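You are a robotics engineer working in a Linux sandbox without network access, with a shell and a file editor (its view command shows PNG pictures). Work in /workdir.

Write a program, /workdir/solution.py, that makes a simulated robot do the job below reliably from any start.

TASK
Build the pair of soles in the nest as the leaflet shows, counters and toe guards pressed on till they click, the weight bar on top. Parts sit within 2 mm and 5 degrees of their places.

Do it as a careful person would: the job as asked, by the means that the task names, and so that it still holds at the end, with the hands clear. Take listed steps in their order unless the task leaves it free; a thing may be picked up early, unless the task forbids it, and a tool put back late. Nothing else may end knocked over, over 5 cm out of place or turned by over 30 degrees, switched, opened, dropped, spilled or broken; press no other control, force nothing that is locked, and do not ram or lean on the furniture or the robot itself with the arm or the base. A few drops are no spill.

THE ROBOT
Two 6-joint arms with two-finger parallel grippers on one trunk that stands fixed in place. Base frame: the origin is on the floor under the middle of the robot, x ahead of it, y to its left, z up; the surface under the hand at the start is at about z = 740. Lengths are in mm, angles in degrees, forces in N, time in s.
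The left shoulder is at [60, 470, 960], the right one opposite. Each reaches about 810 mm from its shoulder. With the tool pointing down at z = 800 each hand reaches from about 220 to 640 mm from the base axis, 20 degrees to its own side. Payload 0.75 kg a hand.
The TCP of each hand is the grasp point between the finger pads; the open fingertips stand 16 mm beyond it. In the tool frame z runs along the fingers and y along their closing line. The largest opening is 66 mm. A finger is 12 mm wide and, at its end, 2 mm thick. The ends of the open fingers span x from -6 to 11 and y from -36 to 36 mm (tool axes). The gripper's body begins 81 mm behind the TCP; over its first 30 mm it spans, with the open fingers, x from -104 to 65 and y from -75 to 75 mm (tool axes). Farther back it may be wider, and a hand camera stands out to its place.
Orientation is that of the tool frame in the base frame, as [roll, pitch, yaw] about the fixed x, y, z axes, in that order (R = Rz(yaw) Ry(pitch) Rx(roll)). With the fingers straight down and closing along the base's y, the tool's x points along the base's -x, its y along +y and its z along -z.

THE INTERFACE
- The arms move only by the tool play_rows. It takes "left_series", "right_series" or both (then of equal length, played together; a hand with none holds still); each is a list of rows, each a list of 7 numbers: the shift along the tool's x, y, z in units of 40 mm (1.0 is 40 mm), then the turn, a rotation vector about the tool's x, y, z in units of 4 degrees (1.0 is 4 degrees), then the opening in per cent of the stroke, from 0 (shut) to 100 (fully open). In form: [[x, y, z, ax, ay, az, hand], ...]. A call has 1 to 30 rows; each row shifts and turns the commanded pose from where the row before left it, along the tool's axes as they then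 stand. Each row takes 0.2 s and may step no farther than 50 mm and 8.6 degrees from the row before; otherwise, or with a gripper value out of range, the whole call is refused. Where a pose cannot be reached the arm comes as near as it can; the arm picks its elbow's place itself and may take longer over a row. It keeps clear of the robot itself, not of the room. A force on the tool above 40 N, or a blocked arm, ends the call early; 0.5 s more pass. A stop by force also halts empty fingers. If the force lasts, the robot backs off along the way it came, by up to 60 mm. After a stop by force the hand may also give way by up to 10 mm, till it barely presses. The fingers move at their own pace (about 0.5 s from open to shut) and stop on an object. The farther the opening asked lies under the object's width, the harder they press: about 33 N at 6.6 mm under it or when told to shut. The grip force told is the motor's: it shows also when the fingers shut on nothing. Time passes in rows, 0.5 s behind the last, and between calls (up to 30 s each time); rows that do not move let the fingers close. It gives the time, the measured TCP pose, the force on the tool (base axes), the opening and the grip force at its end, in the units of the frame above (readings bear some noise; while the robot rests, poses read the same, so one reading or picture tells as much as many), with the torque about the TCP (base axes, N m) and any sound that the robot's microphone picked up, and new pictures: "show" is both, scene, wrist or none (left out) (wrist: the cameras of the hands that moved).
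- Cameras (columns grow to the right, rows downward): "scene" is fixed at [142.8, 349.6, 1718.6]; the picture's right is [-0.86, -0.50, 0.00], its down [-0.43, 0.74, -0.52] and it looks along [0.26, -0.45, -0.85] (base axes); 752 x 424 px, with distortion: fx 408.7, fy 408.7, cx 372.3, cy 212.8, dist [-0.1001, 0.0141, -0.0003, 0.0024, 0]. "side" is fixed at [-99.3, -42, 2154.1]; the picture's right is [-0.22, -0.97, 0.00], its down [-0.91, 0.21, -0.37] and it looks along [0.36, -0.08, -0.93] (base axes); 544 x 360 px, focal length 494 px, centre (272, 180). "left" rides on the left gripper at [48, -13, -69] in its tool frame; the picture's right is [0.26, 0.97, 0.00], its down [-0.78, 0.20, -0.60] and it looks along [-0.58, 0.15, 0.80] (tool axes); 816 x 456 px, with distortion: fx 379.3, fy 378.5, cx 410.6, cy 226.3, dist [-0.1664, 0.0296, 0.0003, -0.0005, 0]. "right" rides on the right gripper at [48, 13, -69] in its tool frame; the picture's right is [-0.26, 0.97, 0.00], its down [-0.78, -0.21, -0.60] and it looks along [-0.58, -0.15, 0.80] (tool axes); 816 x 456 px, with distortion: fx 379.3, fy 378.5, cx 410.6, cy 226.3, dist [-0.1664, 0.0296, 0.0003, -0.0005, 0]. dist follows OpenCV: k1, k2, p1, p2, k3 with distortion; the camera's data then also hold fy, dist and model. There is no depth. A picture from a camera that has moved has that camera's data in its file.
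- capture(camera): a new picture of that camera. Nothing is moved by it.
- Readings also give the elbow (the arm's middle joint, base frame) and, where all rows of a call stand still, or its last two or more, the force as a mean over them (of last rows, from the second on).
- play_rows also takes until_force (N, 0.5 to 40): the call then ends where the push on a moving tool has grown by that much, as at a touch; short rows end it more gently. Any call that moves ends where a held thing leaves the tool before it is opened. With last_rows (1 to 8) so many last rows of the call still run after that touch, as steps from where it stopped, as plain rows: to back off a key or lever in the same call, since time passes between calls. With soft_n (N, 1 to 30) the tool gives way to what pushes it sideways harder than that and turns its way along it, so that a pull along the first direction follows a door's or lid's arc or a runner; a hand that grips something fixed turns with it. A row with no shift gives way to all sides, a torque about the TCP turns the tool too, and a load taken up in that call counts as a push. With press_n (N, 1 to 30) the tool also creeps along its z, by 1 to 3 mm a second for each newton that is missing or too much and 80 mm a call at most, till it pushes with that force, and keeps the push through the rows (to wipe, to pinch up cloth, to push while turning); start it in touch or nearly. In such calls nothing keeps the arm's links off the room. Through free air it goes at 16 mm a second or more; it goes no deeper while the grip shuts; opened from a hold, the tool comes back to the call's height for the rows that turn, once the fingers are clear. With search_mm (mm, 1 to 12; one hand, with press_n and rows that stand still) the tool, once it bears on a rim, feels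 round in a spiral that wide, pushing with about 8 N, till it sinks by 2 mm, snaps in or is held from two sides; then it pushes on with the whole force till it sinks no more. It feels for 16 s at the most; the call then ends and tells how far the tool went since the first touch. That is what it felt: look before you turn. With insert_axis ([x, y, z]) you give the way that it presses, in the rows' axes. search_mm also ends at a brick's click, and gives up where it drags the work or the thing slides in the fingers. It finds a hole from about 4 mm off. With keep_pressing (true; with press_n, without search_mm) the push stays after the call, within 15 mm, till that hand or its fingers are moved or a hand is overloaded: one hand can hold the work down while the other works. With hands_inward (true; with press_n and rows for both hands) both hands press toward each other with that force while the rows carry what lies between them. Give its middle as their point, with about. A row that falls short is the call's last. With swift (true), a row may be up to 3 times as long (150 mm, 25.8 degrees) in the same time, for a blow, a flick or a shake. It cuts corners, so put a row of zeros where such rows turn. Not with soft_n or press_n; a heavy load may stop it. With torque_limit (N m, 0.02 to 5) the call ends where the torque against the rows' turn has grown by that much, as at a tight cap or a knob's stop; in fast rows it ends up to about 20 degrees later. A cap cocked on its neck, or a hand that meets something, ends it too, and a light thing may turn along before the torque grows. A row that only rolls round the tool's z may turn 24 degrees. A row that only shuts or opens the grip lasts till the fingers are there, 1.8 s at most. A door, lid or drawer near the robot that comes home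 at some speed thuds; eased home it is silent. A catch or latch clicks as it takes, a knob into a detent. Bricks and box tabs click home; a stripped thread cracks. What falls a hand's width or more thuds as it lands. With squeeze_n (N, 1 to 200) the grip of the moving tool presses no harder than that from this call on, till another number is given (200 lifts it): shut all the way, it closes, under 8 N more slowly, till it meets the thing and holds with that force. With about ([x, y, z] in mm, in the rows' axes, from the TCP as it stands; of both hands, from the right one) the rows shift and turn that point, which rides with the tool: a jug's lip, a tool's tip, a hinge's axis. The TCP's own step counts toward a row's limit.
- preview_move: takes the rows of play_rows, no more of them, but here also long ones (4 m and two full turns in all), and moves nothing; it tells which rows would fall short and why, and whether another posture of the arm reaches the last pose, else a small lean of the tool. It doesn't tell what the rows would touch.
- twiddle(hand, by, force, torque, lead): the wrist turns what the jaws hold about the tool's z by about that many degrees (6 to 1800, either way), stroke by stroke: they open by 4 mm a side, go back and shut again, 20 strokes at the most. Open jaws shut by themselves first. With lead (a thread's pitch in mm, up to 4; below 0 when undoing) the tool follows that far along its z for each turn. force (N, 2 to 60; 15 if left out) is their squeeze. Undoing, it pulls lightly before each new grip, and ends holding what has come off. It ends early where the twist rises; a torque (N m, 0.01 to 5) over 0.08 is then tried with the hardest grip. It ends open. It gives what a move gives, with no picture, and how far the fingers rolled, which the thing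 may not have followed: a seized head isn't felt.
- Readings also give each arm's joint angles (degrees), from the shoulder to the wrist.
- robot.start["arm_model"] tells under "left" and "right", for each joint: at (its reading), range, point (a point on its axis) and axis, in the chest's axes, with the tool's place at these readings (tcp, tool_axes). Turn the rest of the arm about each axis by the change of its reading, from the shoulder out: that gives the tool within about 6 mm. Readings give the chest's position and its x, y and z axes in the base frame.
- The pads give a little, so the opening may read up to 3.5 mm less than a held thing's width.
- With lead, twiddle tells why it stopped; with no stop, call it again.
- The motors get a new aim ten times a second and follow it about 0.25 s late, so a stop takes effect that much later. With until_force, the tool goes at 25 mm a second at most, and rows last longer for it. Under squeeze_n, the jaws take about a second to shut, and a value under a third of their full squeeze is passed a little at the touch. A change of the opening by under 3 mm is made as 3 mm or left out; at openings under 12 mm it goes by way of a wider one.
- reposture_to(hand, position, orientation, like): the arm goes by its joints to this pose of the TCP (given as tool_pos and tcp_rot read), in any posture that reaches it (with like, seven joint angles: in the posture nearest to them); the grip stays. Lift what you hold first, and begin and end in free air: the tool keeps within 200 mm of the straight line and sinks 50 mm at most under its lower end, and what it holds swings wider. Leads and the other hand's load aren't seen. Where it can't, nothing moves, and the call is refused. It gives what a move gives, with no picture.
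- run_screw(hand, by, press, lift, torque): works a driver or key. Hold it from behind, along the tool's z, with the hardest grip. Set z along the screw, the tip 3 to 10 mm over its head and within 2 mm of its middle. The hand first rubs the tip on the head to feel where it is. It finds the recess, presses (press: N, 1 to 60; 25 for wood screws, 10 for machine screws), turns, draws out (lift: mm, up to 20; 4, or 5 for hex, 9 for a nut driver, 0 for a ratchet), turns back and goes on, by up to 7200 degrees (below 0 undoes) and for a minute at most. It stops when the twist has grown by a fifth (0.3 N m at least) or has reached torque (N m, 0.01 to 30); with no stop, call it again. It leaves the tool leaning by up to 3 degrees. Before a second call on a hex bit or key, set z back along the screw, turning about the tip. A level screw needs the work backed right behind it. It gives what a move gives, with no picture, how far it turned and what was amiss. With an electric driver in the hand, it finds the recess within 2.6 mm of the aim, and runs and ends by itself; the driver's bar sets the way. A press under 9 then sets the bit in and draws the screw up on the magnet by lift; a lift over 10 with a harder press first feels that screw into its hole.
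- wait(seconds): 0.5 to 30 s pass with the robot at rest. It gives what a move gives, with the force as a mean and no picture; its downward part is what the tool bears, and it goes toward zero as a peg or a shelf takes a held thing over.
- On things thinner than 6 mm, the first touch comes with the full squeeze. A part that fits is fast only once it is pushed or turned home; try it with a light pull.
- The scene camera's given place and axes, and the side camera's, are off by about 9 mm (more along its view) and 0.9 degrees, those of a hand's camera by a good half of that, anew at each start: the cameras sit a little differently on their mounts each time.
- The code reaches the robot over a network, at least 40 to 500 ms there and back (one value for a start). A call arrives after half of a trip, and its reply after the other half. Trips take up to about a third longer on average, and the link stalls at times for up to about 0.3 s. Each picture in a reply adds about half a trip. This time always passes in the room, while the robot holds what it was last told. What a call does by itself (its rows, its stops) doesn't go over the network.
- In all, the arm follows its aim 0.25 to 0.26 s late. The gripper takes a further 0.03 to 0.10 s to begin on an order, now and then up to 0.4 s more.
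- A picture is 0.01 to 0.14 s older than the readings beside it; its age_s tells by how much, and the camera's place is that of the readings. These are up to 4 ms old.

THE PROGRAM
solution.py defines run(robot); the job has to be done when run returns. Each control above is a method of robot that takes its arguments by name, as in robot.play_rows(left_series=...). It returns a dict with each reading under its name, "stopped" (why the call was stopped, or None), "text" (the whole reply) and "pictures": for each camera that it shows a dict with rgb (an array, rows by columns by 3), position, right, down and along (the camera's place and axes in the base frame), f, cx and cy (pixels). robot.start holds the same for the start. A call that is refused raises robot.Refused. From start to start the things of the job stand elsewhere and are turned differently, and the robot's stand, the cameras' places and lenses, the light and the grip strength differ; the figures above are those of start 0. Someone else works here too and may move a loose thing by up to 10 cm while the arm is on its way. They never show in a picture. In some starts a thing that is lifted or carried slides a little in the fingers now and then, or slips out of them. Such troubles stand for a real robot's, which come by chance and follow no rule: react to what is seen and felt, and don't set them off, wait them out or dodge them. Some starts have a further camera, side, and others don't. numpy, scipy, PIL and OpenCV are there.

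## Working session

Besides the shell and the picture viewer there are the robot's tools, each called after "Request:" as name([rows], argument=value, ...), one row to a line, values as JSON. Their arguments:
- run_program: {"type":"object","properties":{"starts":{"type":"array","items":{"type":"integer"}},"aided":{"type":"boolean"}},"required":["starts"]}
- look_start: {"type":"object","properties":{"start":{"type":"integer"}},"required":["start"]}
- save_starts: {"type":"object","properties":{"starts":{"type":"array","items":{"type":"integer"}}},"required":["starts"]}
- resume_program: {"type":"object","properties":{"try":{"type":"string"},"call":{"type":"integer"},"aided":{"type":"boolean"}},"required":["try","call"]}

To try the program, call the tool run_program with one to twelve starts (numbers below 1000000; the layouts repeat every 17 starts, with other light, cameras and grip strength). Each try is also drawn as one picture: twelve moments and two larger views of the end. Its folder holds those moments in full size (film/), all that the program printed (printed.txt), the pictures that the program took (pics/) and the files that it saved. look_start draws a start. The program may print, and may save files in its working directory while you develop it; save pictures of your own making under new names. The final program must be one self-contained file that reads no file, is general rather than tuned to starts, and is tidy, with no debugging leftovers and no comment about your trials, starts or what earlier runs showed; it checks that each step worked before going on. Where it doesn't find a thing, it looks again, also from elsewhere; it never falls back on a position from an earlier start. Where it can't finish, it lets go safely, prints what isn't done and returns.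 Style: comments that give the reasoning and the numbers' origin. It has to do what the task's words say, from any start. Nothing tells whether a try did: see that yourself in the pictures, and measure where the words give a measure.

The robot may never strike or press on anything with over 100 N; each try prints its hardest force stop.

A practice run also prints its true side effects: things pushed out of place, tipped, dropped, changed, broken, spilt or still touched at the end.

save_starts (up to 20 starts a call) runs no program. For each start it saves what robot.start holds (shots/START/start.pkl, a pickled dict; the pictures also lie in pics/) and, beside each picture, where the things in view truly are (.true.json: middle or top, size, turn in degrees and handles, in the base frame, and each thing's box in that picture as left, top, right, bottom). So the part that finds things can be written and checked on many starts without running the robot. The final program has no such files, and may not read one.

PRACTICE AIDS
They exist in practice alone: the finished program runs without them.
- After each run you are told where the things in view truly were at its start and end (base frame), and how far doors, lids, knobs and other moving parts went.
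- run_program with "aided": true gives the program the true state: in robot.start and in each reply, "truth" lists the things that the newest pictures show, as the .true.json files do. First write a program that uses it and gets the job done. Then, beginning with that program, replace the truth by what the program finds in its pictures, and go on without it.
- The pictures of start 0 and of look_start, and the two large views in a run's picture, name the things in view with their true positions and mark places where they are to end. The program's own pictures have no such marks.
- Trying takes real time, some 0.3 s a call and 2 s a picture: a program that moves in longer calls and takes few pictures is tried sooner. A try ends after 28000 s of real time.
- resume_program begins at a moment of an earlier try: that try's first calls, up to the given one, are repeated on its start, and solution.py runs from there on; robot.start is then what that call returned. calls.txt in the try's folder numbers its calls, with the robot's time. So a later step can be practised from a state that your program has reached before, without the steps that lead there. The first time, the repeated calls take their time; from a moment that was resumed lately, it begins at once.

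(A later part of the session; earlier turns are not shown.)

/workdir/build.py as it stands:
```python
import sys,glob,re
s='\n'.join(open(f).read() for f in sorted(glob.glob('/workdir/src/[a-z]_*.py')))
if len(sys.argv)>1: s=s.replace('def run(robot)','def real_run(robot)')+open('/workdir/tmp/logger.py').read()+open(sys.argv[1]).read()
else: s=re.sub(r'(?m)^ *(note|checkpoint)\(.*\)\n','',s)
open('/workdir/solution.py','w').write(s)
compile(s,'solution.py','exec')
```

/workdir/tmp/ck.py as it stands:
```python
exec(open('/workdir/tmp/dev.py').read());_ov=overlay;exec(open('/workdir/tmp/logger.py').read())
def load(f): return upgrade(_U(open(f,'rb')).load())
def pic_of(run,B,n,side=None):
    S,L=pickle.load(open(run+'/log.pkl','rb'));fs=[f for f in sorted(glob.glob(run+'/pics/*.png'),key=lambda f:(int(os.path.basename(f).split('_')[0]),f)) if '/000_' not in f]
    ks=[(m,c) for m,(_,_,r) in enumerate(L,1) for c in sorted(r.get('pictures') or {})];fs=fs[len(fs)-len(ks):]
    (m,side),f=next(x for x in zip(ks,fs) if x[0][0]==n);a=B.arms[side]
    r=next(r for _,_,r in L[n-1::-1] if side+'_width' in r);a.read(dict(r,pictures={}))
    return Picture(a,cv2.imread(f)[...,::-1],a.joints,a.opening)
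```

```bash
cd /workdir && cat src/k_job.py
```

```text
# ---------------------------------------------------------------- handling one part

GUIDED = (*WALLS, 'midsole', 'insole', 'weight bar')  # led down by hand; the others drop in from the rim
HOVER = 2.5  # over a rim, so that a landing's scatter of 2 mm doesn't touch it


def feelers(thing):
    """The points of a thing that have to lie true; a round one has only its middle."""
    return thing.shape.outline if period_of(thing.kind) > 1 else np.zeros((1, 3))


def nearest_turn(seat, thing):
    """The seat, turned to the thing as far as that leaves the thing looking the same."""
    turn = yaw_of(thing.pose) - yaw_of(seat)
    return seat @ flat(0, 0, 0, turn - wrap(turn, period_of(thing.kind)))


def misfit(thing, seat):
    """How far the worst point of a thing lies off its seat: sideways, and above it."""
    outline = SHAPES[thing.name].outline
    error = apply(thing.pose, outline) - apply(nearest_turn(seat, thing), outline)
    return np.array([norm(error[:, :2]).max(), error[:, 2].max()])


class Handler(Bench):
    """Takes parts up and sets them down."""

    def held(self):
        return next((thing for thing in self.map.things if thing.holder), None)

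    def lying_on(self, base):
        """The loose parts that lie on a thing."""
        top = heights([base])
        return [part for part in self.others(base, self.nest, *self.built.values())
                if part.pose[2, 3] > base.pose[2, 3] + 1.5 - 3 * (base is self.nest)
                and (at_cells(top, footprint(part, part.pose)) > TABLE).any()]

    def check_on(self, thing, arm):
        """Makes sure, by the arm's newest picture, that a thing is still there and lies free."""
        self.map.loosen(thing, spread((1.5, 1.5, 0), (0, 0, 1)))
        picture, before = Picture(arm, *arm.snapshot()), thing.pose
        self.absorb([picture], wanted=self.missing())
        note(' view', self.map.support([picture], thing), to_twist(inverse(before) @ thing.pose) / spread(1, 1), thing.pose[:3, 3], picture=picture)
        if 0 <= self.borne_out([picture], thing) < 0.4:
            self.hunt(thing, before[:3, 3])
            raise Setback('it is not where it was')
        if self.lying_on(thing):
            raise Setback('something lies on it')

    def take(self, thing, arm, grasp):
        clear = thing.shape.height - grasp.tips + 7
        thing.tried.append((arm, grasp))
        thing.tamped = arm.snapped = False
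        self.go(arm, raised(thing.pose @ grasp.hand, clear + 45), grip=grasp.opening, show=True)
        self.check_on(thing, arm)
        arm.land(raised(thing.pose @ grasp.hand, clear), show=True)
        self.check_on(thing, arm)
        goal, leeway = thing.pose @ grasp.hand, (grasp.opening - grasp.width) / 2
        arm.true_up(goal, TIP + np.outer((-0.5, 0.5), (0, grasp.opening, 0)), clear, 0.3 * leeway)
        arm.lower(raised(goal, 0.5))
        # Nipped at its upper edge the thin shank would squirt away, so the tips go down to its bed.
        arm.dip(goal[2, 3] + (-1.2 if thing.kind == 'shank' else 0.5))
        found = inverse(arm.hand) @ thing.pose
        # 15 N hold the light parts without marring them; those that bear a load get the full squeeze.
        arm.set_grip(0, squeeze_n=200 if thing.kind in (*WALLS, 'weight bar') else 15)
        note(' grip', arm.opening, grasp.width, arm.squeeze, (arm.hand - goal)[:3, 3], arm.push)
        # The table keeps a fallen wall aslant between the fingers, which makes it seem thicker.
        if not 0.4 * grasp.width < arm.opening < grasp.width + (7 if thing.roll else 3):
            self.map.loosen(thing, spread((3, 3, 0), (0, 0, 5)))
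            raise Setback('the fingers did not find it')
        self.enter_held(thing, arm, grasp, found)

    def raise_held(self, thing):
        """Lifts a thing that was just taken; the heavy bar slowly, and from nearer if need be."""
        arm = thing.holder
        if thing.kind == 'weight bar':
            hand = raised(Planner(self, thing).slid_nearer(), 2)
            note('  slide', (hand - arm.hand)[:3, 3], arm.leverage(arm.hand), arm.leverage(hand))
            arm.bear(BAR_WEIGHT)
            arm.play(arm.line([hand], 10) + arm.between(hand, raised(hand, TRAVEL + 10 - TABLE), 7))
        else:
            arm.move(raised(arm.hand, 25))
        if arm.opening < 0.4 * thing.grasp.width:
            raise Setback('it has slipped out of the fingers')

    def enter_held(self, thing, arm, grasp, found):
        """Enters a thing as held: where the open hand found it, centred and squared by the fingers."""
        off = to_twist(found @ grasp.hand) * [1, 0, 1, 0, 1, 0]
        thing.grasp = grasp
        self.map.put(thing, from_twist(off) @ inverse(grasp.hand), spread((0.6, 0.6, 0.4), 1.5), arm)

    def enter_released(self, thing, level):
        pose = thing.pose
        self.map.put(thing, flat(*pose[:2, 3], level, yaw_of(pose)), spread((1, 1, 1.5), (2, 2, 1.5)))

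    def measure_held(self, thing):
        """Measures the held thing and what is under it, and gives its pose in the hand."""
        arm = thing.holder
        # The pads give by 0.04 mm per newton; the rest of the lost width is the thing's own give.
        share = min(1.0, (arm.opening + 0.04 * arm.squeeze) / thing.grasp.width)
        thing.shape = SHAPES[thing.name].squashed(thing.grasp.hand, share)
        shot, before = arm.snapshot(), thing.value
        self.map.loosen(thing, spread((0.4, 0.3, 0.2), 0.5))
        picture = Picture(arm, *shot)
        self.absorb([picture], 14)
        if self.borne_out([picture], thing) < 0.55:  # it may have slid or turned in the fingers
            note('  doubt', self.map.support([picture], thing), picture=picture)
            hand, camera = self.map.hand(picture), self.map.camera(picture)
            steps = np.eye(6)[[0, 2, 4, 5]] * spread(3, 8)
            best = max((Sighting([(picture, camera)], thing, hand @ shift(*TIP) @ from_twist(step)
                                 @ shift(*-TIP) @ before, spread(4, 10), self.others())
                        for step in np.vstack([0 * steps[0], steps, -steps, 2 * steps, -2 * steps])),
                       key=lambda sighting: sighting.hits)
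            shape, picture = thing.shape, Picture(arm, *shot)
            self.map.put(thing, inverse(hand) @ best.pose, spread(1, 2), arm)
            thing.shape = shape
            self.absorb([picture], 8)
        note(' held', self.map.support([picture], thing), to_twist(inverse(before) @ thing.value) / spread(1, 1), arm.opening, picture.wobble / spread(1, 1), picture=picture)
        if self.borne_out([picture], thing) < 0.35:
            raise Setback('it does not show in the fingers as it should')
        return from_twist(picture.wobble) @ thing.value

    def line_up(self, thing, seat, height, tolerance, dip=0.0):
        """Brings the held thing true over its seat, until a picture bears that out."""
        for attempt in range(5):
            held = self.measure_held(thing)
            goal = nearest_turn(seat(), thing) @ inverse(held)
            if not thing.holder.true_up(goal, apply(held, feelers(thing)), height,
                                        tolerance + 0.15 * attempt, dip):
                break
        return goal

    def lay_true(self, insole, seat):
        """Lays an insole down, anew till it lies well within the 2 mm that the walls leave it."""
        for attempt in range(4):
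            insole.holder.dip(self.line_up(insole, seat, HOVER, 0.6, HOVER)[2, 3])
            note('  laid', misfit(insole, seat()))
            if misfit(insole, seat())[0] < 1.0 + 0.15 * attempt:
                break

    def lead_down(self, thing, seat):
        """Leads the held thing past its rim and down to its seat; gives whether it got there."""
        arm, rim = thing.holder, HOLD[thing.kind][1]
        if thing.kind == 'midsole':
            # Its play is least 1.5 mm below the rim, and the fingers can't follow it much deeper.
            arm.dip(self.line_up(thing, seat, rim + HOVER, 0.45, HOVER + 1.5)[2, 3] + rim - 3.5)
            self.measure_held(thing)
            note('  down', misfit(thing, seat()), arm.push, to_twist(inverse(seat()) @ thing.pose) / spread(1, 1))
            return misfit(thing, seat())[1] < rim - 1
        goal = self.line_up(thing, seat, rim + HOVER, 0.6, HOVER)
        if not arm.dip(goal[2, 3] + rim - 3):
            return False
        arm.lower(raised(goal, HOVER if thing.kind == 'insole' else 0.0), show=True)
        self.measure_held(thing)
        note('  down', misfit(thing, seat()), arm.push, to_twist(inverse(nearest_turn(seat(), thing)) @ thing.pose) / spread(1, 1))
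        if misfit(thing, seat())[1] > 0.7 * rim and not arm.snapped:
            return False
        if thing.kind == 'insole':
            self.lay_true(thing, seat)
        else:
            arm.dip(goal[2, 3])
        if thing.kind in WALLS and not arm.snapped:
            # Pressed at its bend a wall rears up at its ends, and clicks only once they are down too.
            foot = apply(thing.pose, [*apply(thing.grasp.hand, TIP)[:2], 0])
            inward = apply(thing.pose, thing.shape.outline).mean(0) - foot
            with contextlib.suppress(Setback):  # a stop by force only ends this try
                arm.press(foot, np.cross((0, 0, 1), inward) / norm(inward))
        return arm.snapped or thing.kind not in WALLS

    def put(self, thing, seat, turn):
        """Puts the held thing into its seat; seat is a function, as the pictures keep refining it."""
        arm, rim = thing.holder, HOLD[thing.kind][1]
        if thing.kind == 'insole' and misfit(thing, seat()).max() < 5:
            # Lifted out again, it could catch on a wall, so it is only nudged into place.
            self.lay_true(thing, seat)
            return self.let_go(thing, seat()[2, 3])
        self.raise_held(thing)
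        for _ in range(4):
            self.go(arm, raised(seat() @ turn @ inverse(thing.value), rim + 14), show=True)
            if thing.kind not in GUIDED:
                self.line_up(thing, seat, rim + HOVER, 0.45)
                break
            if self.lead_down(thing, seat):
                break
        else:
            raise Setback('it does not go in')
        note('  let go', misfit(thing, seat()), to_twist(inverse(nearest_turn(seat(), thing)) @ thing.pose) / spread(1, 1))
        self.let_go(thing, seat()[2, 3])

    def tamp(self, thing, seat):
        """Pushes a thing that has stuck on its way in down to its seat, with the shut fingertips."""
        thing.tamped = True
        _, arm, touch, _ = Planner(self, thing, touches(thing)).best(thing.pose, [thing.pose])
        if arm is None:
            return
        goal = thing.pose @ touch.hand
        self.go(arm, raised(goal, 4), grip=0, squeeze_n=15)
        arm.true_up(goal, TIP[None], 4, 1.5, 6)
        note('  tamp', thing.name, arm.side, misfit(thing, seat), goal[:3, 3])
        arm.dip((nearest_turn(seat, thing) @ touch.hand)[2, 3])
        self.map.loosen(thing, spread((1, 1, 3), (6, 6, 1) if thing.foot is None else 1.5))
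        arm.move(raised(arm.hand, 25))

    def nudge(self, thing, arm, grasp):
        """Shoves a thing a millimetre or so with a closing finger, which is far finer than the arm."""
        goal = thing.pose @ grasp.hand
        self.go(arm, raised(goal, 20), grip=grasp.opening)
        arm.true_up(goal, TIP[None], 20, 1.0)
        arm.lower(raised(goal, 1))
        if arm.dip(goal[2, 3]):
            picture, cloud = Picture(arm, *arm.snapshot()), thing.shape.cloud
            self.absorb([picture])
            # The outline is filled in, as the finger's edge may meet it between two of its points.
            surface = np.linspace(cloud[:-1], cloud[1:], 8)[:, norm(np.diff(cloud, axis=0)) < 6]
            x, y, z = apply(picture.mount @ self.map.seen(picture, thing), surface).T
            facing = y[(abs(x - TIP[0]) < 6) & (abs(y) < arm.opening / 2) & (z < TIP[2])]
            note('  nudge', thing.name, arm.side, np.degrees(np.arcsin(grasp.hand[2, 0])), grasp.hand[:3, 3], arm.hand[:3, 1] * grasp.push, arm.opening, facing.min(), facing.max(), (arm.hand - goal)[:3, 3], picture=picture)
            if len(facing):
                arm.set_grip(2 * (max(-np.sign(grasp.push) * facing) - abs(grasp.push)), squeeze_n=15)
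                note('  closed', arm.grip, arm.opening, arm.squeeze)
                arm.set_grip(grasp.opening)
        arm.move(raised(arm.hand, 25))

    def let_go(self, thing, level):
        arm = thing.holder
        thing.clicked = arm.snapped and thing.kind in WALLS
        self.enter_released(thing, level)
        # A finger that grazed a fitted wall on its way up would drag the sole out of its pocket.
        arm.set_grip(thing.grasp.opening + (5 if thing.clicked else -3))
        arm.bear(0)
        arm.move(raised(arm.hand, 25))

    def set_down(self, thing, spot):
        """Sets the held thing on the table."""
        arm, goal = thing.holder, spot @ thing.grasp.release
        self.go(arm, raised(goal, 10))
        arm.lower(raised(goal, 1))
        arm.dip(goal[2, 3] + 1)
        self.let_go(thing, TABLE)
        if thing.roll:  # it tips and rocks, and has to be found anew
            self.hunt(thing, spot[:3, 3])
        else:
            self.map.put(thing, thing.pose, spread((3, 3, 0.15), (0.05, 0.05, 5)))

    def free_hand(self):
        """After a setback: what the hand still holds is set down, what it lost is looked for."""
        arm, thing = self.working, self.held()
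        if thing and thing.kind in WALLS and arm.snapped:  # lifting it now would lift the whole sole
            return self.let_go(thing, thing.pose[2, 3])
        if thing:
            arm.set_grip(0)
        if thing and arm.opening < 0.4 * thing.grasp.width:
            arm.bear(0)
            self.hunt(thing, thing.pose[:3, 3])
        elif thing and thing.pose[2, 3] < TABLE + 3:
            self.let_go(thing, TABLE)
        elif thing:
            self.set_down(thing, Planner(self, thing).spot_for_held())
        elif arm and arm.grip == 0:
            arm.set_grip(min(arm.opening + LEEWAY - 3, STROKE))


# ---------------------------------------------------------------- the job

class Job(Handler):
    """Fills the seats in the leaflet's order."""

    def seat(self, kind, foot):
        """Where a part belongs, going by the part that takes it."""
        if kind == 'weight bar':
            return self.nest.pose @ shift(z=OUTSOLE_FLOOR + 14 + 4)
        if kind == 'outsole':
            return self.nest.pose @ shift(y=POCKET_Y * SIDES[foot])
        if kind == 'midsole':
            return self.built['outsole', foot].pose @ shift(z=OUTSOLE_FLOOR)
        return self.built['midsole', foot].pose @ place_on_midsole(kind, foot)

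    def sole(self, foot):
        """The parts built in on one side, the outsole first."""
        return [part for (_, side), part in self.built.items() if side == foot]

    def allow_for_play(self):
        """A touch can shift each sole in its pocket, and less so its parts in one another."""
        for foot in SIDES:
            self.map.loosen_together(self.sole(foot), spread((0.4, 0.4, 0), (0, 0, 0.2)))
            for part in self.sole(foot):
                self.map.loosen(part, spread((0.15, 0.15, 0), (0, 0, 0.1)))

    # ---- checking

    def fills_recess(self, picture, thing, seat):
        """Whether a shank's dark fills its recess and keeps inside it, give or take 2 pixels."""
        outline = thing.shape.outline
        along = np.roll(outline, -1, 0) - np.roll(outline, 1, 0)
        outward = np.cross(along, (0, 0, 1)) / norm(along)[:, None]
        rings = [outline + offset * outward + [0, 0, thing.shape.height] for offset in (-1.6, 1.6)]
        rgb = at_pixels(picture.image, project(apply(inverse(self.map.camera(picture)) @ seat, rings)))
        inside, outside = rgb[..., 1] < 0.55 * np.median(rgb[1, :, 1])
        note('  fill', inside.mean(), outside.mean(), picture=picture)
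        return inside.mean() > 0.9 and outside.mean() < 0.05

    def sits(self, thing, kind, foot):
        """Whether the map has a thing on its seat; one that lies on a rim is 3.6 mm high or more."""
        seat = self.seat(kind, foot)
        aside, above = misfit(thing, seat)
        return norm((thing.pose - seat)[:2, 3]) < 1.6 and aside < 3.0 and above < 1.8

    def look_at(self, seat, thing):
        """Pictures of a seat from two sides, as one view can't tell a high edge from a far one."""
        return self.pictures_from(self.views(seat[:3, 3], 150 + thing.shape.radius, 2, apart=95 * DEG))

    def inspect(self, thing, kind, foot):
        """Whether a part that was just placed sits, or has clicked home."""
        self.allow_for_play()
        pictures = self.look_at(self.seat(kind, foot), thing)
        if kind == 'shank':  # its edges can't be told from the recess's
            self.map.forget(thing)
        self.absorb(pictures)
        note('  after', self.map.support(pictures, thing), misfit(thing, self.seat(kind, foot)), to_twist(inverse(nearest_turn(self.seat(kind, foot), thing)) @ thing.pose) / spread(1, 1), thing.pose[:3, 3], picture=pictures[-1])
        seat = self.seat(kind, foot)
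        if kind == 'shank' and all([self.fills_recess(picture, thing, seat) for picture in pictures]):
            self.map.put(thing, seat, spread((0.5, 0.5, 0.1), (0.1, 0.1, 1)))
            return True
        if self.borne_out(pictures, thing) < 0.5:
            self.hunt(thing, seat[:3, 3])
        return thing in self.map.things and (thing.clicked if kind in WALLS else self.sits(thing, kind, foot))

    def spares(self, kind, foot):
        """The parts for a seat that are not built in."""
        return [part for part in self.parts if part.kind == kind and part.foot in (foot, None)
                and part not in self.built.values()]

    def filled(self, kind, foot):
        """Whether a seat is filled; a part that lies there is inspected, and counted if it sits."""
        for thing in self.spares(kind, foot):
            if (thing in self.map.things and thing.tried
                    and norm((thing.pose - self.seat(kind, foot))[:2, 3]) < 12):
                if self.inspect(thing, kind, foot):
                    self.map.settle(thing, self.seat(kind, foot)[2, 3])
                    self.built[kind, foot] = thing
                note('RESULT', kind, foot, (kind, foot) in self.built)
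        return (kind, foot) in self.built

    # ---- building

    def choose(self, kind, foot):
        """The part for a seat: of two like ones, that on the nest, else that on the foot's side."""
        spares = self.spares(kind, foot)
        if not any(part in self.map.things for part in spares):
            self.hunt(spares[0])
        spares = [part for part in spares if part in self.map.things]
        if not spares:
            raise Setback('it is nowhere to be seen')
        on_nest = self.lying_on(self.nest)
        return max(spares, key=lambda part: (part in on_nest, part.pose[1, 3] * SIDES.get(foot, 0)))

    def carry(self, thing, arm, grasp, spot):
        """Takes a thing to a spot on the table."""
        if arm is None:
            self.hunt(thing, thing.pose[:3, 3])
            raise Setback(f'no arm can take the {thing.name}')
        note(' carry', thing.name, thing.pose[:3, 3], arm.side, spot[:3, 3], yaw_of(spot) / DEG)
        self.take(thing, arm, grasp)
        self.raise_held(thing)
        self.set_down(thing, spot)

    def advance(self, kind, foot):
        """Makes the next move toward filling a seat: clears the way, hands the part on, or fits it."""
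        thing = self.choose(kind, foot)
        for other in self.lying_on(self.nest) + self.lying_on(thing) + [thing]:
            if other is not thing or thing.roll:
                return self.carry(other, *Planner(self, other).by_way_of_table(other.pose)[1:])
        planner, turns = Planner(self, thing), turns_of(kind)
        height = {'insole': HOVER, 'midsole': 3.0}.get(kind, (kind not in GUIDED) * (HOLD[kind][1] + HOVER))
        goals = [raised(self.seat(kind, foot) @ turn, height) for turn in turns]
        cost, arm, grasp, k = planner.best(thing.pose, goals)
        note(kind, foot, thing.pose[:3, 3], 'cost', cost, arm and arm.side, grasp and np.degrees(np.arcsin(grasp.hand[2, 0])))
        aside, above = misfit(thing, self.seat(kind, foot))
        stuck = kind in (*RECESS, 'midsole') and aside < 4 and above < HOLD[kind][1] + 0.5
        if stuck and (arm is None or not thing.tamped):
            return self.tamp(thing, self.seat(kind, foot))
        if cost > 10:
            roundabout, *leg = planner.by_way_of_table(thing.pose, goals)
            if roundabout + 6 <= cost:
                return self.carry(thing, *leg)
        self.take(thing, arm, grasp)
        self.allow_for_play()
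        self.put(thing, lambda: self.seat(kind, foot), turns[k])

    def drift(self, foot):
        """The places of a sole's parts, going by the nest alone, and how far each lies off its own."""
        true, parts = self.seat('outsole', foot), self.sole(foot)
        places = np.array([(true @ place_on_midsole(part.kind, foot))[:3, 3] for part in parts])
        return places, np.array([part.pose[:3, 3] for part in parts]) - places

    def centre(self, foot):
        """Brings a finished sole back to the middle of its pocket, from where pressing has shoved it.

        The plays of outsole, midsole and pad add up to 2.4 mm, which is more than is allowed.
        """
        for _ in range(5):
            places, drift = self.drift(foot)
            note(' drift', foot, unevenness(drift), *drift[:, :2].round(1))
            if norm(drift[:, :2]).max() < 1.4:
                return
            _, arm, grasp, _, thing = min(
                ((*Planner(self, part, straddles(part, places, drift)).best(part.pose, [part.pose]), part)
                 for part in self.sole(foot) if part.kind in ('outsole', *WALLS)), key=lambda plan: plan[0])
            if arm is None:
                return
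            note(' plan', grasp.cost / 100)
            self.nudge(thing, arm, grasp)
            self.map.loosen_together(self.sole(foot), spread((1, 1, 0), (0, 0, 0.7)))
            self.absorb(self.look_at(self.seat('insole', foot), self.built['insole', foot]))

    def fill(self, kind, foot):
        """Works on one seat till it is filled; gives the last setback if that fails."""
        trouble = 'it does not sit'
        for _ in range(14):
            checkpoint(self)
            try:
                self.free_hand()
                if self.filled(kind, foot):
                    return None
                self.advance(kind, foot)
            except Setback as setback:
                trouble = str(setback)
                note('SETBACK', setback)
        return trouble

    def build(self):
        """Fills the seats one by one; gives the trouble that stopped it, if any."""
        for shank in [part for part in self.parts if part.kind == 'shank']:
            if shank not in self.map.things:  # unseen, it might be buried under a sole
                self.hunt(shank)
        for kind, foot in ORDER:
            if (kind, foot) not in self.built and (trouble := self.fill(kind, foot)):
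                return trouble
            if kind == 'insole':
                with contextlib.suppress(Setback):  # each part still sits in the one that takes it
                    self.centre(foot)
        return None

    def withdraw(self, refused):
        """Sets down what is still held, and takes the open hand well clear of the work."""
        for _ in range(4):
            try:
                self.free_hand()
                if self.working:
                    self.park(self.working)
                return
            except (Setback, refused) as setback:
                print(f'Withdrawing: {setback}')

    def undone(self):
        return [f'{foot or ""} {kind}'.strip() for kind, foot in ORDER if (kind, foot) not in self.built]


def run(robot):
    job = Job(robot)
    try:
        job.survey()
        trouble = job.build()
    except (Setback, robot.Refused) as setback:
        trouble = str(setback)
    job.withdraw(robot.Refused)
    if job.undone():
        print(f'Not done: {", ".join(job.undone())} ({trouble}).')
    else:
        print('Both soles are built, with the weight bar on top.')
```

```bash
cd /workdir && cp -r src src_pre_tidy && python build.py && cp solution.py tmp/solution_pre_tidy.py && awk 'length>104 {print FILENAME": "FNR": "length}' solution.py | head -50; awk 'length>100' solution.py | wc -l; wc -l solution.py
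```

```text
solution.py: 178: 105
solution.py: 1101: 109
solution.py: 1138: 105
solution.py: 1193: 105
solution.py: 1258: 112
solution.py: 1287: 107
solution.py: 1294: 106
solution.py: 1322: 107
solution.py: 1588: 111
solution.py: 1620: 107
solution.py: 1784: 105
solution.py: 1818: 105
solution.py: 1870: 106
solution.py: 1937: 106
solution.py: 1996: 107
solution.py: 1997: 110
solution.py: 2005: 108
solution.py: 2018: 105
solution.py: 2327: 110
solution.py: 2373: 108
solution.py: 2404: 106
solution.py: 2405: 108
solution.py: 2450: 105
79
2464 solution.py
```

```bash
cd /workdir && for f in src/*.py; do grep -n '' $f | grep -v '^[0-9]*: *note(' | awk -v f=$(basename $f) '{i=index($0,":"); s=substr($0,i+1); if (length(s)>100) print f":"$0}'; done
```

```text
b_shapes.py:93:            return points - ((points - hand[:len(across), 3]) @ across)[..., None] * across * (1 - share)
b_shapes.py:128:    """Cross-sections of a heel counter or toe guard, round on top, and the edges of its two ends."""
b_shapes.py:132:    ends = [[wall_point(kind, foot, np.full(6, end), across, lambda h: np.linspace(1.5, h[0] - 2, 6))
b_shapes.py:157:    rest = max((frame(rotation([rock * DEG, 0, 0]) @ rotation([0, (roll + more) * DEG, 0])) @ centred
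c_picture.py:121:        return weights, np.clip(2 * (alike[:, :-12] - alike[:, 12:] * (not shape.by_rims)) - 0.4, 0, 1)
c_picture.py:236:        """Labels of the scene's (thing, pose) pairs: twice their number from 1, plus 1 on top faces.
d_kin.py:32:        self.crank = (np.arccos(rise[2] / self.fore) - np.arccos(upper @ rise / self.upper / self.fore)
e_map.py:23:        """Scales the deviations of its pose: a round thing's yaw can't be seen, and is held still."""
f_arm.py:114:        """How these points of the hand move with each joint: (joint, point, xyz) in mm per radian."""
f_arm.py:137:        first, last_ = (self.bearing(p) + wrap(heading_of(p) - self.bearing(p)) for p in (start, end))
f_arm.py:151:        """Half the band of each joint, as measured; the shoulder's grows with the arm's leverage."""
f_arm.py:162:            for left in range(int(max(norm(whole[:3]) / 49, norm(whole[3:]) / (8.5 * DEG))) + 1, 0, -1):
f_arm.py:228:        """Brings these points of the hand over where the goal has them, height mm up, give or take 2.
f_arm.py:258:        slopes, error = (slopes * [1, 1, 0.25]).reshape(6, -1).T, error * [1, 1, 0.25]  # height matters less
f_arm.py:272:        """Bears down ever harder, then also tips about an axis, till something snaps; and eases off."""
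g_find.py:6:    around = cv2.GaussianBlur(cue * valid, (0, 0), blur) / (cv2.GaussianBlur(valid, (0, 0), blur) + 1e-6)
g_find.py:11:    """A shank is 0.4 times as bright as the table, and more where it glints; cloth is far darker."""
g_find.py:45:        score = cv2.filter2D(cue, -1, template / abs(template).sum(), borderType=cv2.BORDER_CONSTANT)
g_find.py:61:    cells = np.mgrid[:720:step, :720:step].transpose(2, 1, 0) + camera[:2, 3] + 200 * camera[:2, 2] - 360
g_find.py:101:    on_plate = abs(at_cells(heights(known), cells) - PLATE) < 1  # searched apart, for it is so faint
g_find.py:104:            for _, pose in outline_peaks(cue / (weight + 0.3), cells, thing, thing.shape.slices[0][1],
g_find.py:116:    skin = np.vstack([np.linspace(rib[:, 0], rib[:, -1], 8).reshape(-1, 3) for rib in thing.shape.ribs])
g_find.py:126:            pose = shift(*middle - onto_level(camera, (pixels.min(0) + pixels.max(0)) / 2, middle[2])[0]) @ pose
g_find.py:135:    """A thing fitted from a first guess to (picture, camera) pairs, among the things already known."""
g_find.py:151:                weight, pull = map(sum, zip(*(self.edges[picture].evidence(inverse(camera) @ self.pose)
g_find.py:155:        self.hits = sum(self.edges[picture].hits(inverse(camera) @ self.pose) for picture, camera in views)
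g_find.py:162:            self.worth *= (abs(self.pose[2, :2]) < (0.5, 0.3)).all() and -5 < self.pose[2, 3] - TABLE < 40
g_find.py:163:        if thing.kind == 'shank' and self.worth:  # the plate's rim has its colour and half its outline
g_find.py:179:        if not len(face) or (thing.kind == 'shank' and not shank_coloured(np.median(face, 0), picture)):
g_find.py:190:        if in_view(project(seen), 20) and not at_pixels(picture.blind, project(seen)) and norm(seen) < 450:
g_find.py:198:        guesses = shank_candidates(views, thing, above + np.array([TABLE + 1, TABLE + 6, PLATE]), known)
g_find.py:203:                 for view in views for guess in fallen_candidates(*view, thing, TABLE + above, known)]
h_room.py:76:        self.pose = max((self.pose @ shift(y=y) for y in range(-120, 121, 3)), key=lambda p: contrast(
i_bench.py:66:                    if min(apply(hand, np.vstack([load, BODY]))[:, 2].min() for hand in hands) > TRAVEL:
i_bench.py:141:        elif np.mean(abs(under - PLATE) < 1) > 0.6 and under.max() < PLATE + 1 and abs(pose[2, 3] - PLATE) < 5:
i_bench.py:162:            for name, roll, group in sorted(groups, key=lambda entry: -sum(s.worth for s in entry[2])):
i_bench.py:173:        """Whether a sighting is not the leaflet, the side of another thing, or a like one found before."""
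i_bench.py:184:            (other, other.pose) for other in self.map.things if other.shape.look == thing.shape.look])
i_bench.py:254:                     if thing not in picture.ignored and 0 <= self.borne_out([picture], thing) < 0.35]
j_grasp.py:11:PITCHES = (0, 10, -10, 20, -20, 28, -28, 35, -35, 42, -42, 47, 52, 55)  # till the body meets the table
j_grasp.py:42:            thing.kind, thing.foot, np.array([along]), across, lambda h: h / 2))[0] for across in (0, 1))
j_grasp.py:69:        inner, outer = (wall_point(kind, thing.foot, along, across, lambda h: h) for across in (0, 1))
j_grasp.py:76:                  for (x, y, _), heading, top, width, cost in lines if top > 26 for turn in (0, -40, 40)]
j_grasp.py:92:        lines += [((0, 0, z), turn * DEG, top, 2 * b, 12 + abs(turn) / 5, LEEWAY + abs(turn) / 3, True)
j_grasp.py:128:        lines, lowest, leeway = zip(*(wall_point(thing.kind, thing.foot, np.linspace(0.2, 0.8, 9), across,
j_grasp.py:139:        left, push = min((unevenness(drift + push * motion), push) for push in np.linspace(-2, 2, 40))
j_grasp.py:174:                + max(0, arm.leverage(hand) - BAR_LEVERAGE) / 30 * (self.thing.kind == 'weight bar'))
j_grasp.py:195:            first = np.inf if exact and grasp.rough else grasp.cost + self.strain(arm, start @ grasp.hand)
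j_grasp.py:216:        """Poses on the bare table where the thing has room, with the fingers, in the arms' middle."""
j_grasp.py:227:        """The cheapest way to a spot from which the goals are in reach: (cost, arm, grasp, spot)."""
j_grasp.py:240:            if cost < best[0] and (goals or self.thing.roll):  # a fallen wall may need a further turn
j_grasp.py:247:        """The hand's pose after the shortest slide over bare table that lets it lift the held bar."""
j_grasp.py:254:                if ((at_cells(self.far, swept) > TABLE).any() or at_cells(self.unknown, swept).mean() > 0.1
j_grasp.py:255:                        or arm.solve(hand, 2 * DEG) is None or not self.bench.clear_of_leaflet(arm, hand, 6)):
j_grasp.py:263:        costs = [(norm((spot - self.thing.pose)[:2, 3]) / 50 + self.strain(arm, spot @ grasp.release), spot)
k_job.py:4:GUIDED = (*WALLS, 'midsole', 'insole', 'weight bar')  # led down by hand; the others drop in from the rim
k_job.py:65:        # 15 N hold the light parts without marring them; those that bear a load get the full squeeze.
k_job.py:88:        """Enters a thing as held: where the open hand found it, centred and squared by the fingers."""
k_job.py:91:        self.map.put(thing, from_twist(off) @ inverse(grasp.hand), spread((0.6, 0.6, 0.4), 1.5), arm)
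k_job.py:95:        self.map.put(thing, flat(*pose[:2, 3], level, yaw_of(pose)), spread((1, 1, 1.5), (2, 2, 1.5)))
k_job.py:113:                        for step in np.vstack([0 * steps[0], steps, -steps, 2 * steps, -2 * steps])),
k_job.py:164:            # Pressed at its bend a wall rears up at its ends, and clicks only once they are down too.
k_job.py:172:        """Puts the held thing into its seat; seat is a function, as the pictures keep refining it."""
k_job.py:192:        """Pushes a thing that has stuck on its way in down to its seat, with the shut fingertips."""
k_job.py:206:        """Shoves a thing a millimetre or so with a closing finger, which is far finer than the arm."""
k_job.py:220:                arm.set_grip(2 * (max(-np.sign(grasp.push) * facing) - abs(grasp.push)), squeeze_n=15)
k_job.py:249:        if thing and thing.kind in WALLS and arm.snapped:  # lifting it now would lift the whole sole
k_job.py:298:        rgb = at_pixels(picture.image, project(apply(inverse(self.map.camera(picture)) @ seat, rings)))
k_job.py:304:        """Whether the map has a thing on its seat; one that lies on a rim is 3.6 mm high or more."""
k_job.py:311:        return self.pictures_from(self.views(seat[:3, 3], 150 + thing.shape.radius, 2, apart=95 * DEG))
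k_job.py:322:        if kind == 'shank' and all([self.fills_recess(picture, thing, seat) for picture in pictures]):
k_job.py:327:        return thing in self.map.things and (thing.clicked if kind in WALLS else self.sits(thing, kind, foot))
k_job.py:369:        """Makes the next move toward filling a seat: clears the way, hands the part on, or fits it."""
k_job.py:375:        height = {'insole': HOVER, 'midsole': 3.0}.get(kind, (kind not in GUIDED) * (HOLD[kind][1] + HOVER))
k_job.py:392:        """The places of a sole's parts, going by the nest alone, and how far each lies off its own."""
k_job.py:398:        """Brings a finished sole back to the middle of its pocket, from where pressing has shoved it.
k_job.py:408:                ((*Planner(self, part, straddles(part, places, drift)).best(part.pose, [part.pose]), part)
k_job.py:409:                 for part in self.sole(foot) if part.kind in ('outsole', *WALLS)), key=lambda plan: plan[0])
k_job.py:457:        return [f'{foot or ""} {kind}'.strip() for kind, foot in ORDER if (kind, foot) not in self.built]
```

```bash
cd /workdir && cat tmp/replay.py; cat tmp/logger.py; cat tmp/x3.py; ls runs | tail -14; ls runs/039_start49 | head
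```

```text
exec(open('/workdir/tmp/ck.py').read())
def note(*a,**k): pass
def checkpoint(j): pass
class Fake:
    class Refused(Exception): pass
    def __init__(s,run):
        s.start,s.L=pickle.load(open(run+'/log.pkl','rb'));s.n=0
        fs=[f for f in sorted(glob.glob(run+'/pics/*.png'),key=lambda f:(int(os.path.basename(f).split('_')[0]),f)) if '/000_' not in f]
        ks=[(m,c) for m,(_,_,r) in enumerate(s.L,1) for c in sorted(r.get('pictures') or {})]
        s.f=dict(zip(ks,fs[len(fs)-len(ks):]))
    def next(s,**kw):
        s.n+=1;r=dict(s.L[s.n-1][2])
        r['pictures']={c:{'rgb':cv2.imread(s.f[s.n,c])[...,::-1]} for c in r.get('pictures') or {}}
        return r
    play_rows=capture=next

import sys,pickle,time,os,traceback,glob,types,io,json
np.set_printoptions(precision=2,suppress=True,linewidth=250)
cv2.setNumThreads(1)
G={}
class Logged:
    def __init__(s,robot):
        s.r=robot;s.start=robot.start;s.Refused=robot.Refused;s.log=[];s.n=0;s.t=robot.start['time_s']
    def __getattr__(s,name):
        if name.startswith('__') or name=='r': raise AttributeError(name)
        def f(**kw):
            d=getattr(s.r,name)(**kw);s.n+=1;s.t=d.get('time_s',s.t)
            s.log.append((name,kw,{k:(v if k!='pictures' else {c:s.n for c in v}) for k,v in d.items()}))
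            for l in d.get('text','').split('\n'):
                if 'sound' in l.lower() or 'heard' in l.lower(): print('   ##',l)
            if d.get('stopped'): print('   ## stopped',d['stopped'])
            return d
        return f
def overlay(W,pic,sc=1,text='',crop=None):
    im=cv2.resize((np.sqrt(np.clip(pic.image,0,255)/255)*255).astype('u1'),None,fx=sc,fy=sc,interpolation=cv2.INTER_CUBIC);cam=W.camera(pic);scene=[(t,cam@W.seen(pic,t)) for t in W.things];lab=pic.draw(cam,scene)
    big=cv2.resize(lab//2,None,fx=sc,fy=sc,interpolation=cv2.INTER_NEAREST)
    for k,t in enumerate(W.things):
        e=pic.edges(cam,scene,lab,k,3);seen=W.seen(pic,t)
        for u,m in zip(project(apply(seen,e.points)),e.misses(seen)): cv2.circle(im,tuple(np.rint((u+.5)*sc-.5).astype(int)),1,(0,255,0) if abs(m)<1 else (255,0,0),-1)
        if len(e.points)<.5*e.expected or not e.expected:
            cs,_=cv2.findContours((big==k+1).astype('u1'),cv2.RETR_LIST,cv2.CHAIN_APPROX_NONE);cv2.drawContours(im,cs,-1,(255,0,255),1)
    cv2.putText(im,text,(5,20),0,.6,(255,255,0),2)
    return im
def note(*a,picture=None):
    R=G['R'];print('%4d %5.0f'%(R.n,R.t),*[round(float(x),2) if isinstance(x,(float,np.floating)) else x for x in a])
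    if picture is not None:
        os.makedirs('o',exist_ok=True);cv2.imwrite('o/%04d.jpg'%R.n,overlay(G['job'].map,picture,1,'%d %s'%(R.n,a[0]))[...,::-1],[1,93])
class _P(pickle.Pickler):
    def persistent_id(s,o):
        if isinstance(o,Logged): return ('robot',)
        if isinstance(o,type) and globals().get(o.__name__) is o: return ('class',o.__name__)
        if isinstance(o,Shape): return next((('shape',k) for k,v in {**SHAPES,**FALLEN}.items() if v is o),None)
        if isinstance(o,dict) and 'rgb' in o: return ('none',)
class _U(pickle.Unpickler):
    def persistent_load(s,p):
        return {'robot':lambda:G.get('R'),'class':lambda:globals()[p[1]],'shape':lambda:{**SHAPES,**FALLEN}[p[1]],'none':lambda:None}[p[0]]()
def checkpoint(job):
    R=G['R'];os.makedirs('ck',exist_ok=True)
    with open('ck/%04d_%.1f.pkl'%(R.n,R.t),'wb') as f: _P(f).dump(job)
def upgrade(job):
    for a in job.arms.values(): a.__dict__.setdefault('barred',[]);a.__dict__.setdefault('wind',np.zeros(6))
    for t in job.parts+[job.nest]: t.__dict__.setdefault('tried',[]);t.__dict__.setdefault('clicked',False);t.__dict__.setdefault('tamped',False);t.__dict__.setdefault('roll',0);t.grasp and t.grasp.__dict__.setdefault('release',t.grasp.hand)
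    for a in job.arms.values(): a.force=np.array(a.reply.get(a.side+'_force',[0,0,0]))
    return job
def restore(R):
    if R.start['time_s']==0: return None
    st=os.getcwd().split('_start')[1].split('_')[0]
    fs=sorted(glob.glob('/workdir/runs/*_start%s*/ck/*_%.1f.pkl'%(st,R.start['time_s'])))
    print('restoring',fs,os.getcwd())
    R.n=int(os.path.basename(fs[-1]).split('_')[0]);job=_U(open(fs[-1],'rb')).load()
    for a in job.arms.values(): a.reply=dict(a.reply,pictures={})
    upgrade(job)
    return job
def run(robot):
    R=G['R']=Logged(robot);sys.stdout=open('out.txt','w',buffering=1);t0=time.process_time()
    try: main(R)
    except Exception: traceback.print_exc(file=sys.stdout);sys.stdout=sys.__stdout__;print(traceback.format_exc()[-600:])
    finally:
        print('cpu',time.process_time()-t0,'sim',R.t)
        pickle.dump(({k:v for k,v in robot.start.items() if k!='pictures'},R.log),open('log.pkl','wb'));sys.stdout=sys.__stdout__
def main(robot):
    job=G['job']=restore(robot)
    if job is None:
        job=G['job']=Job(robot);job.survey()
        for t in job.parts: note(t.name,t.pose[:3,3] if t in job.map.things else 'MISSING')
    try: trouble=job.build()
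    except (Setback,robot.Refused) as e: trouble=str(e)
    job.withdraw(robot.Refused);note('END',trouble,job.undone())
    w=[round(norm(job.drift(f)[1][:,:2]).max(),1) for f in SIDES if job.sole(f)]
    for f in SIDES:
        if job.sole(f): note('FINAL',f,*job.drift(f)[1][:,:2].round(1))
    print('END',trouble,job.undone(),'sim %.0f'%robot.t,*w,file=sys.__stdout__)
037_start48
038_start36
039_start49
039_start50
039_start51
039_start52
039_start53
039_start54
039_start55
039_start56
039_start57
039_start58
039_start59
039_start60
calls.txt
ck
film
film.png
log.pkl
o
out.txt
pics
printed.txt
solution.py
```

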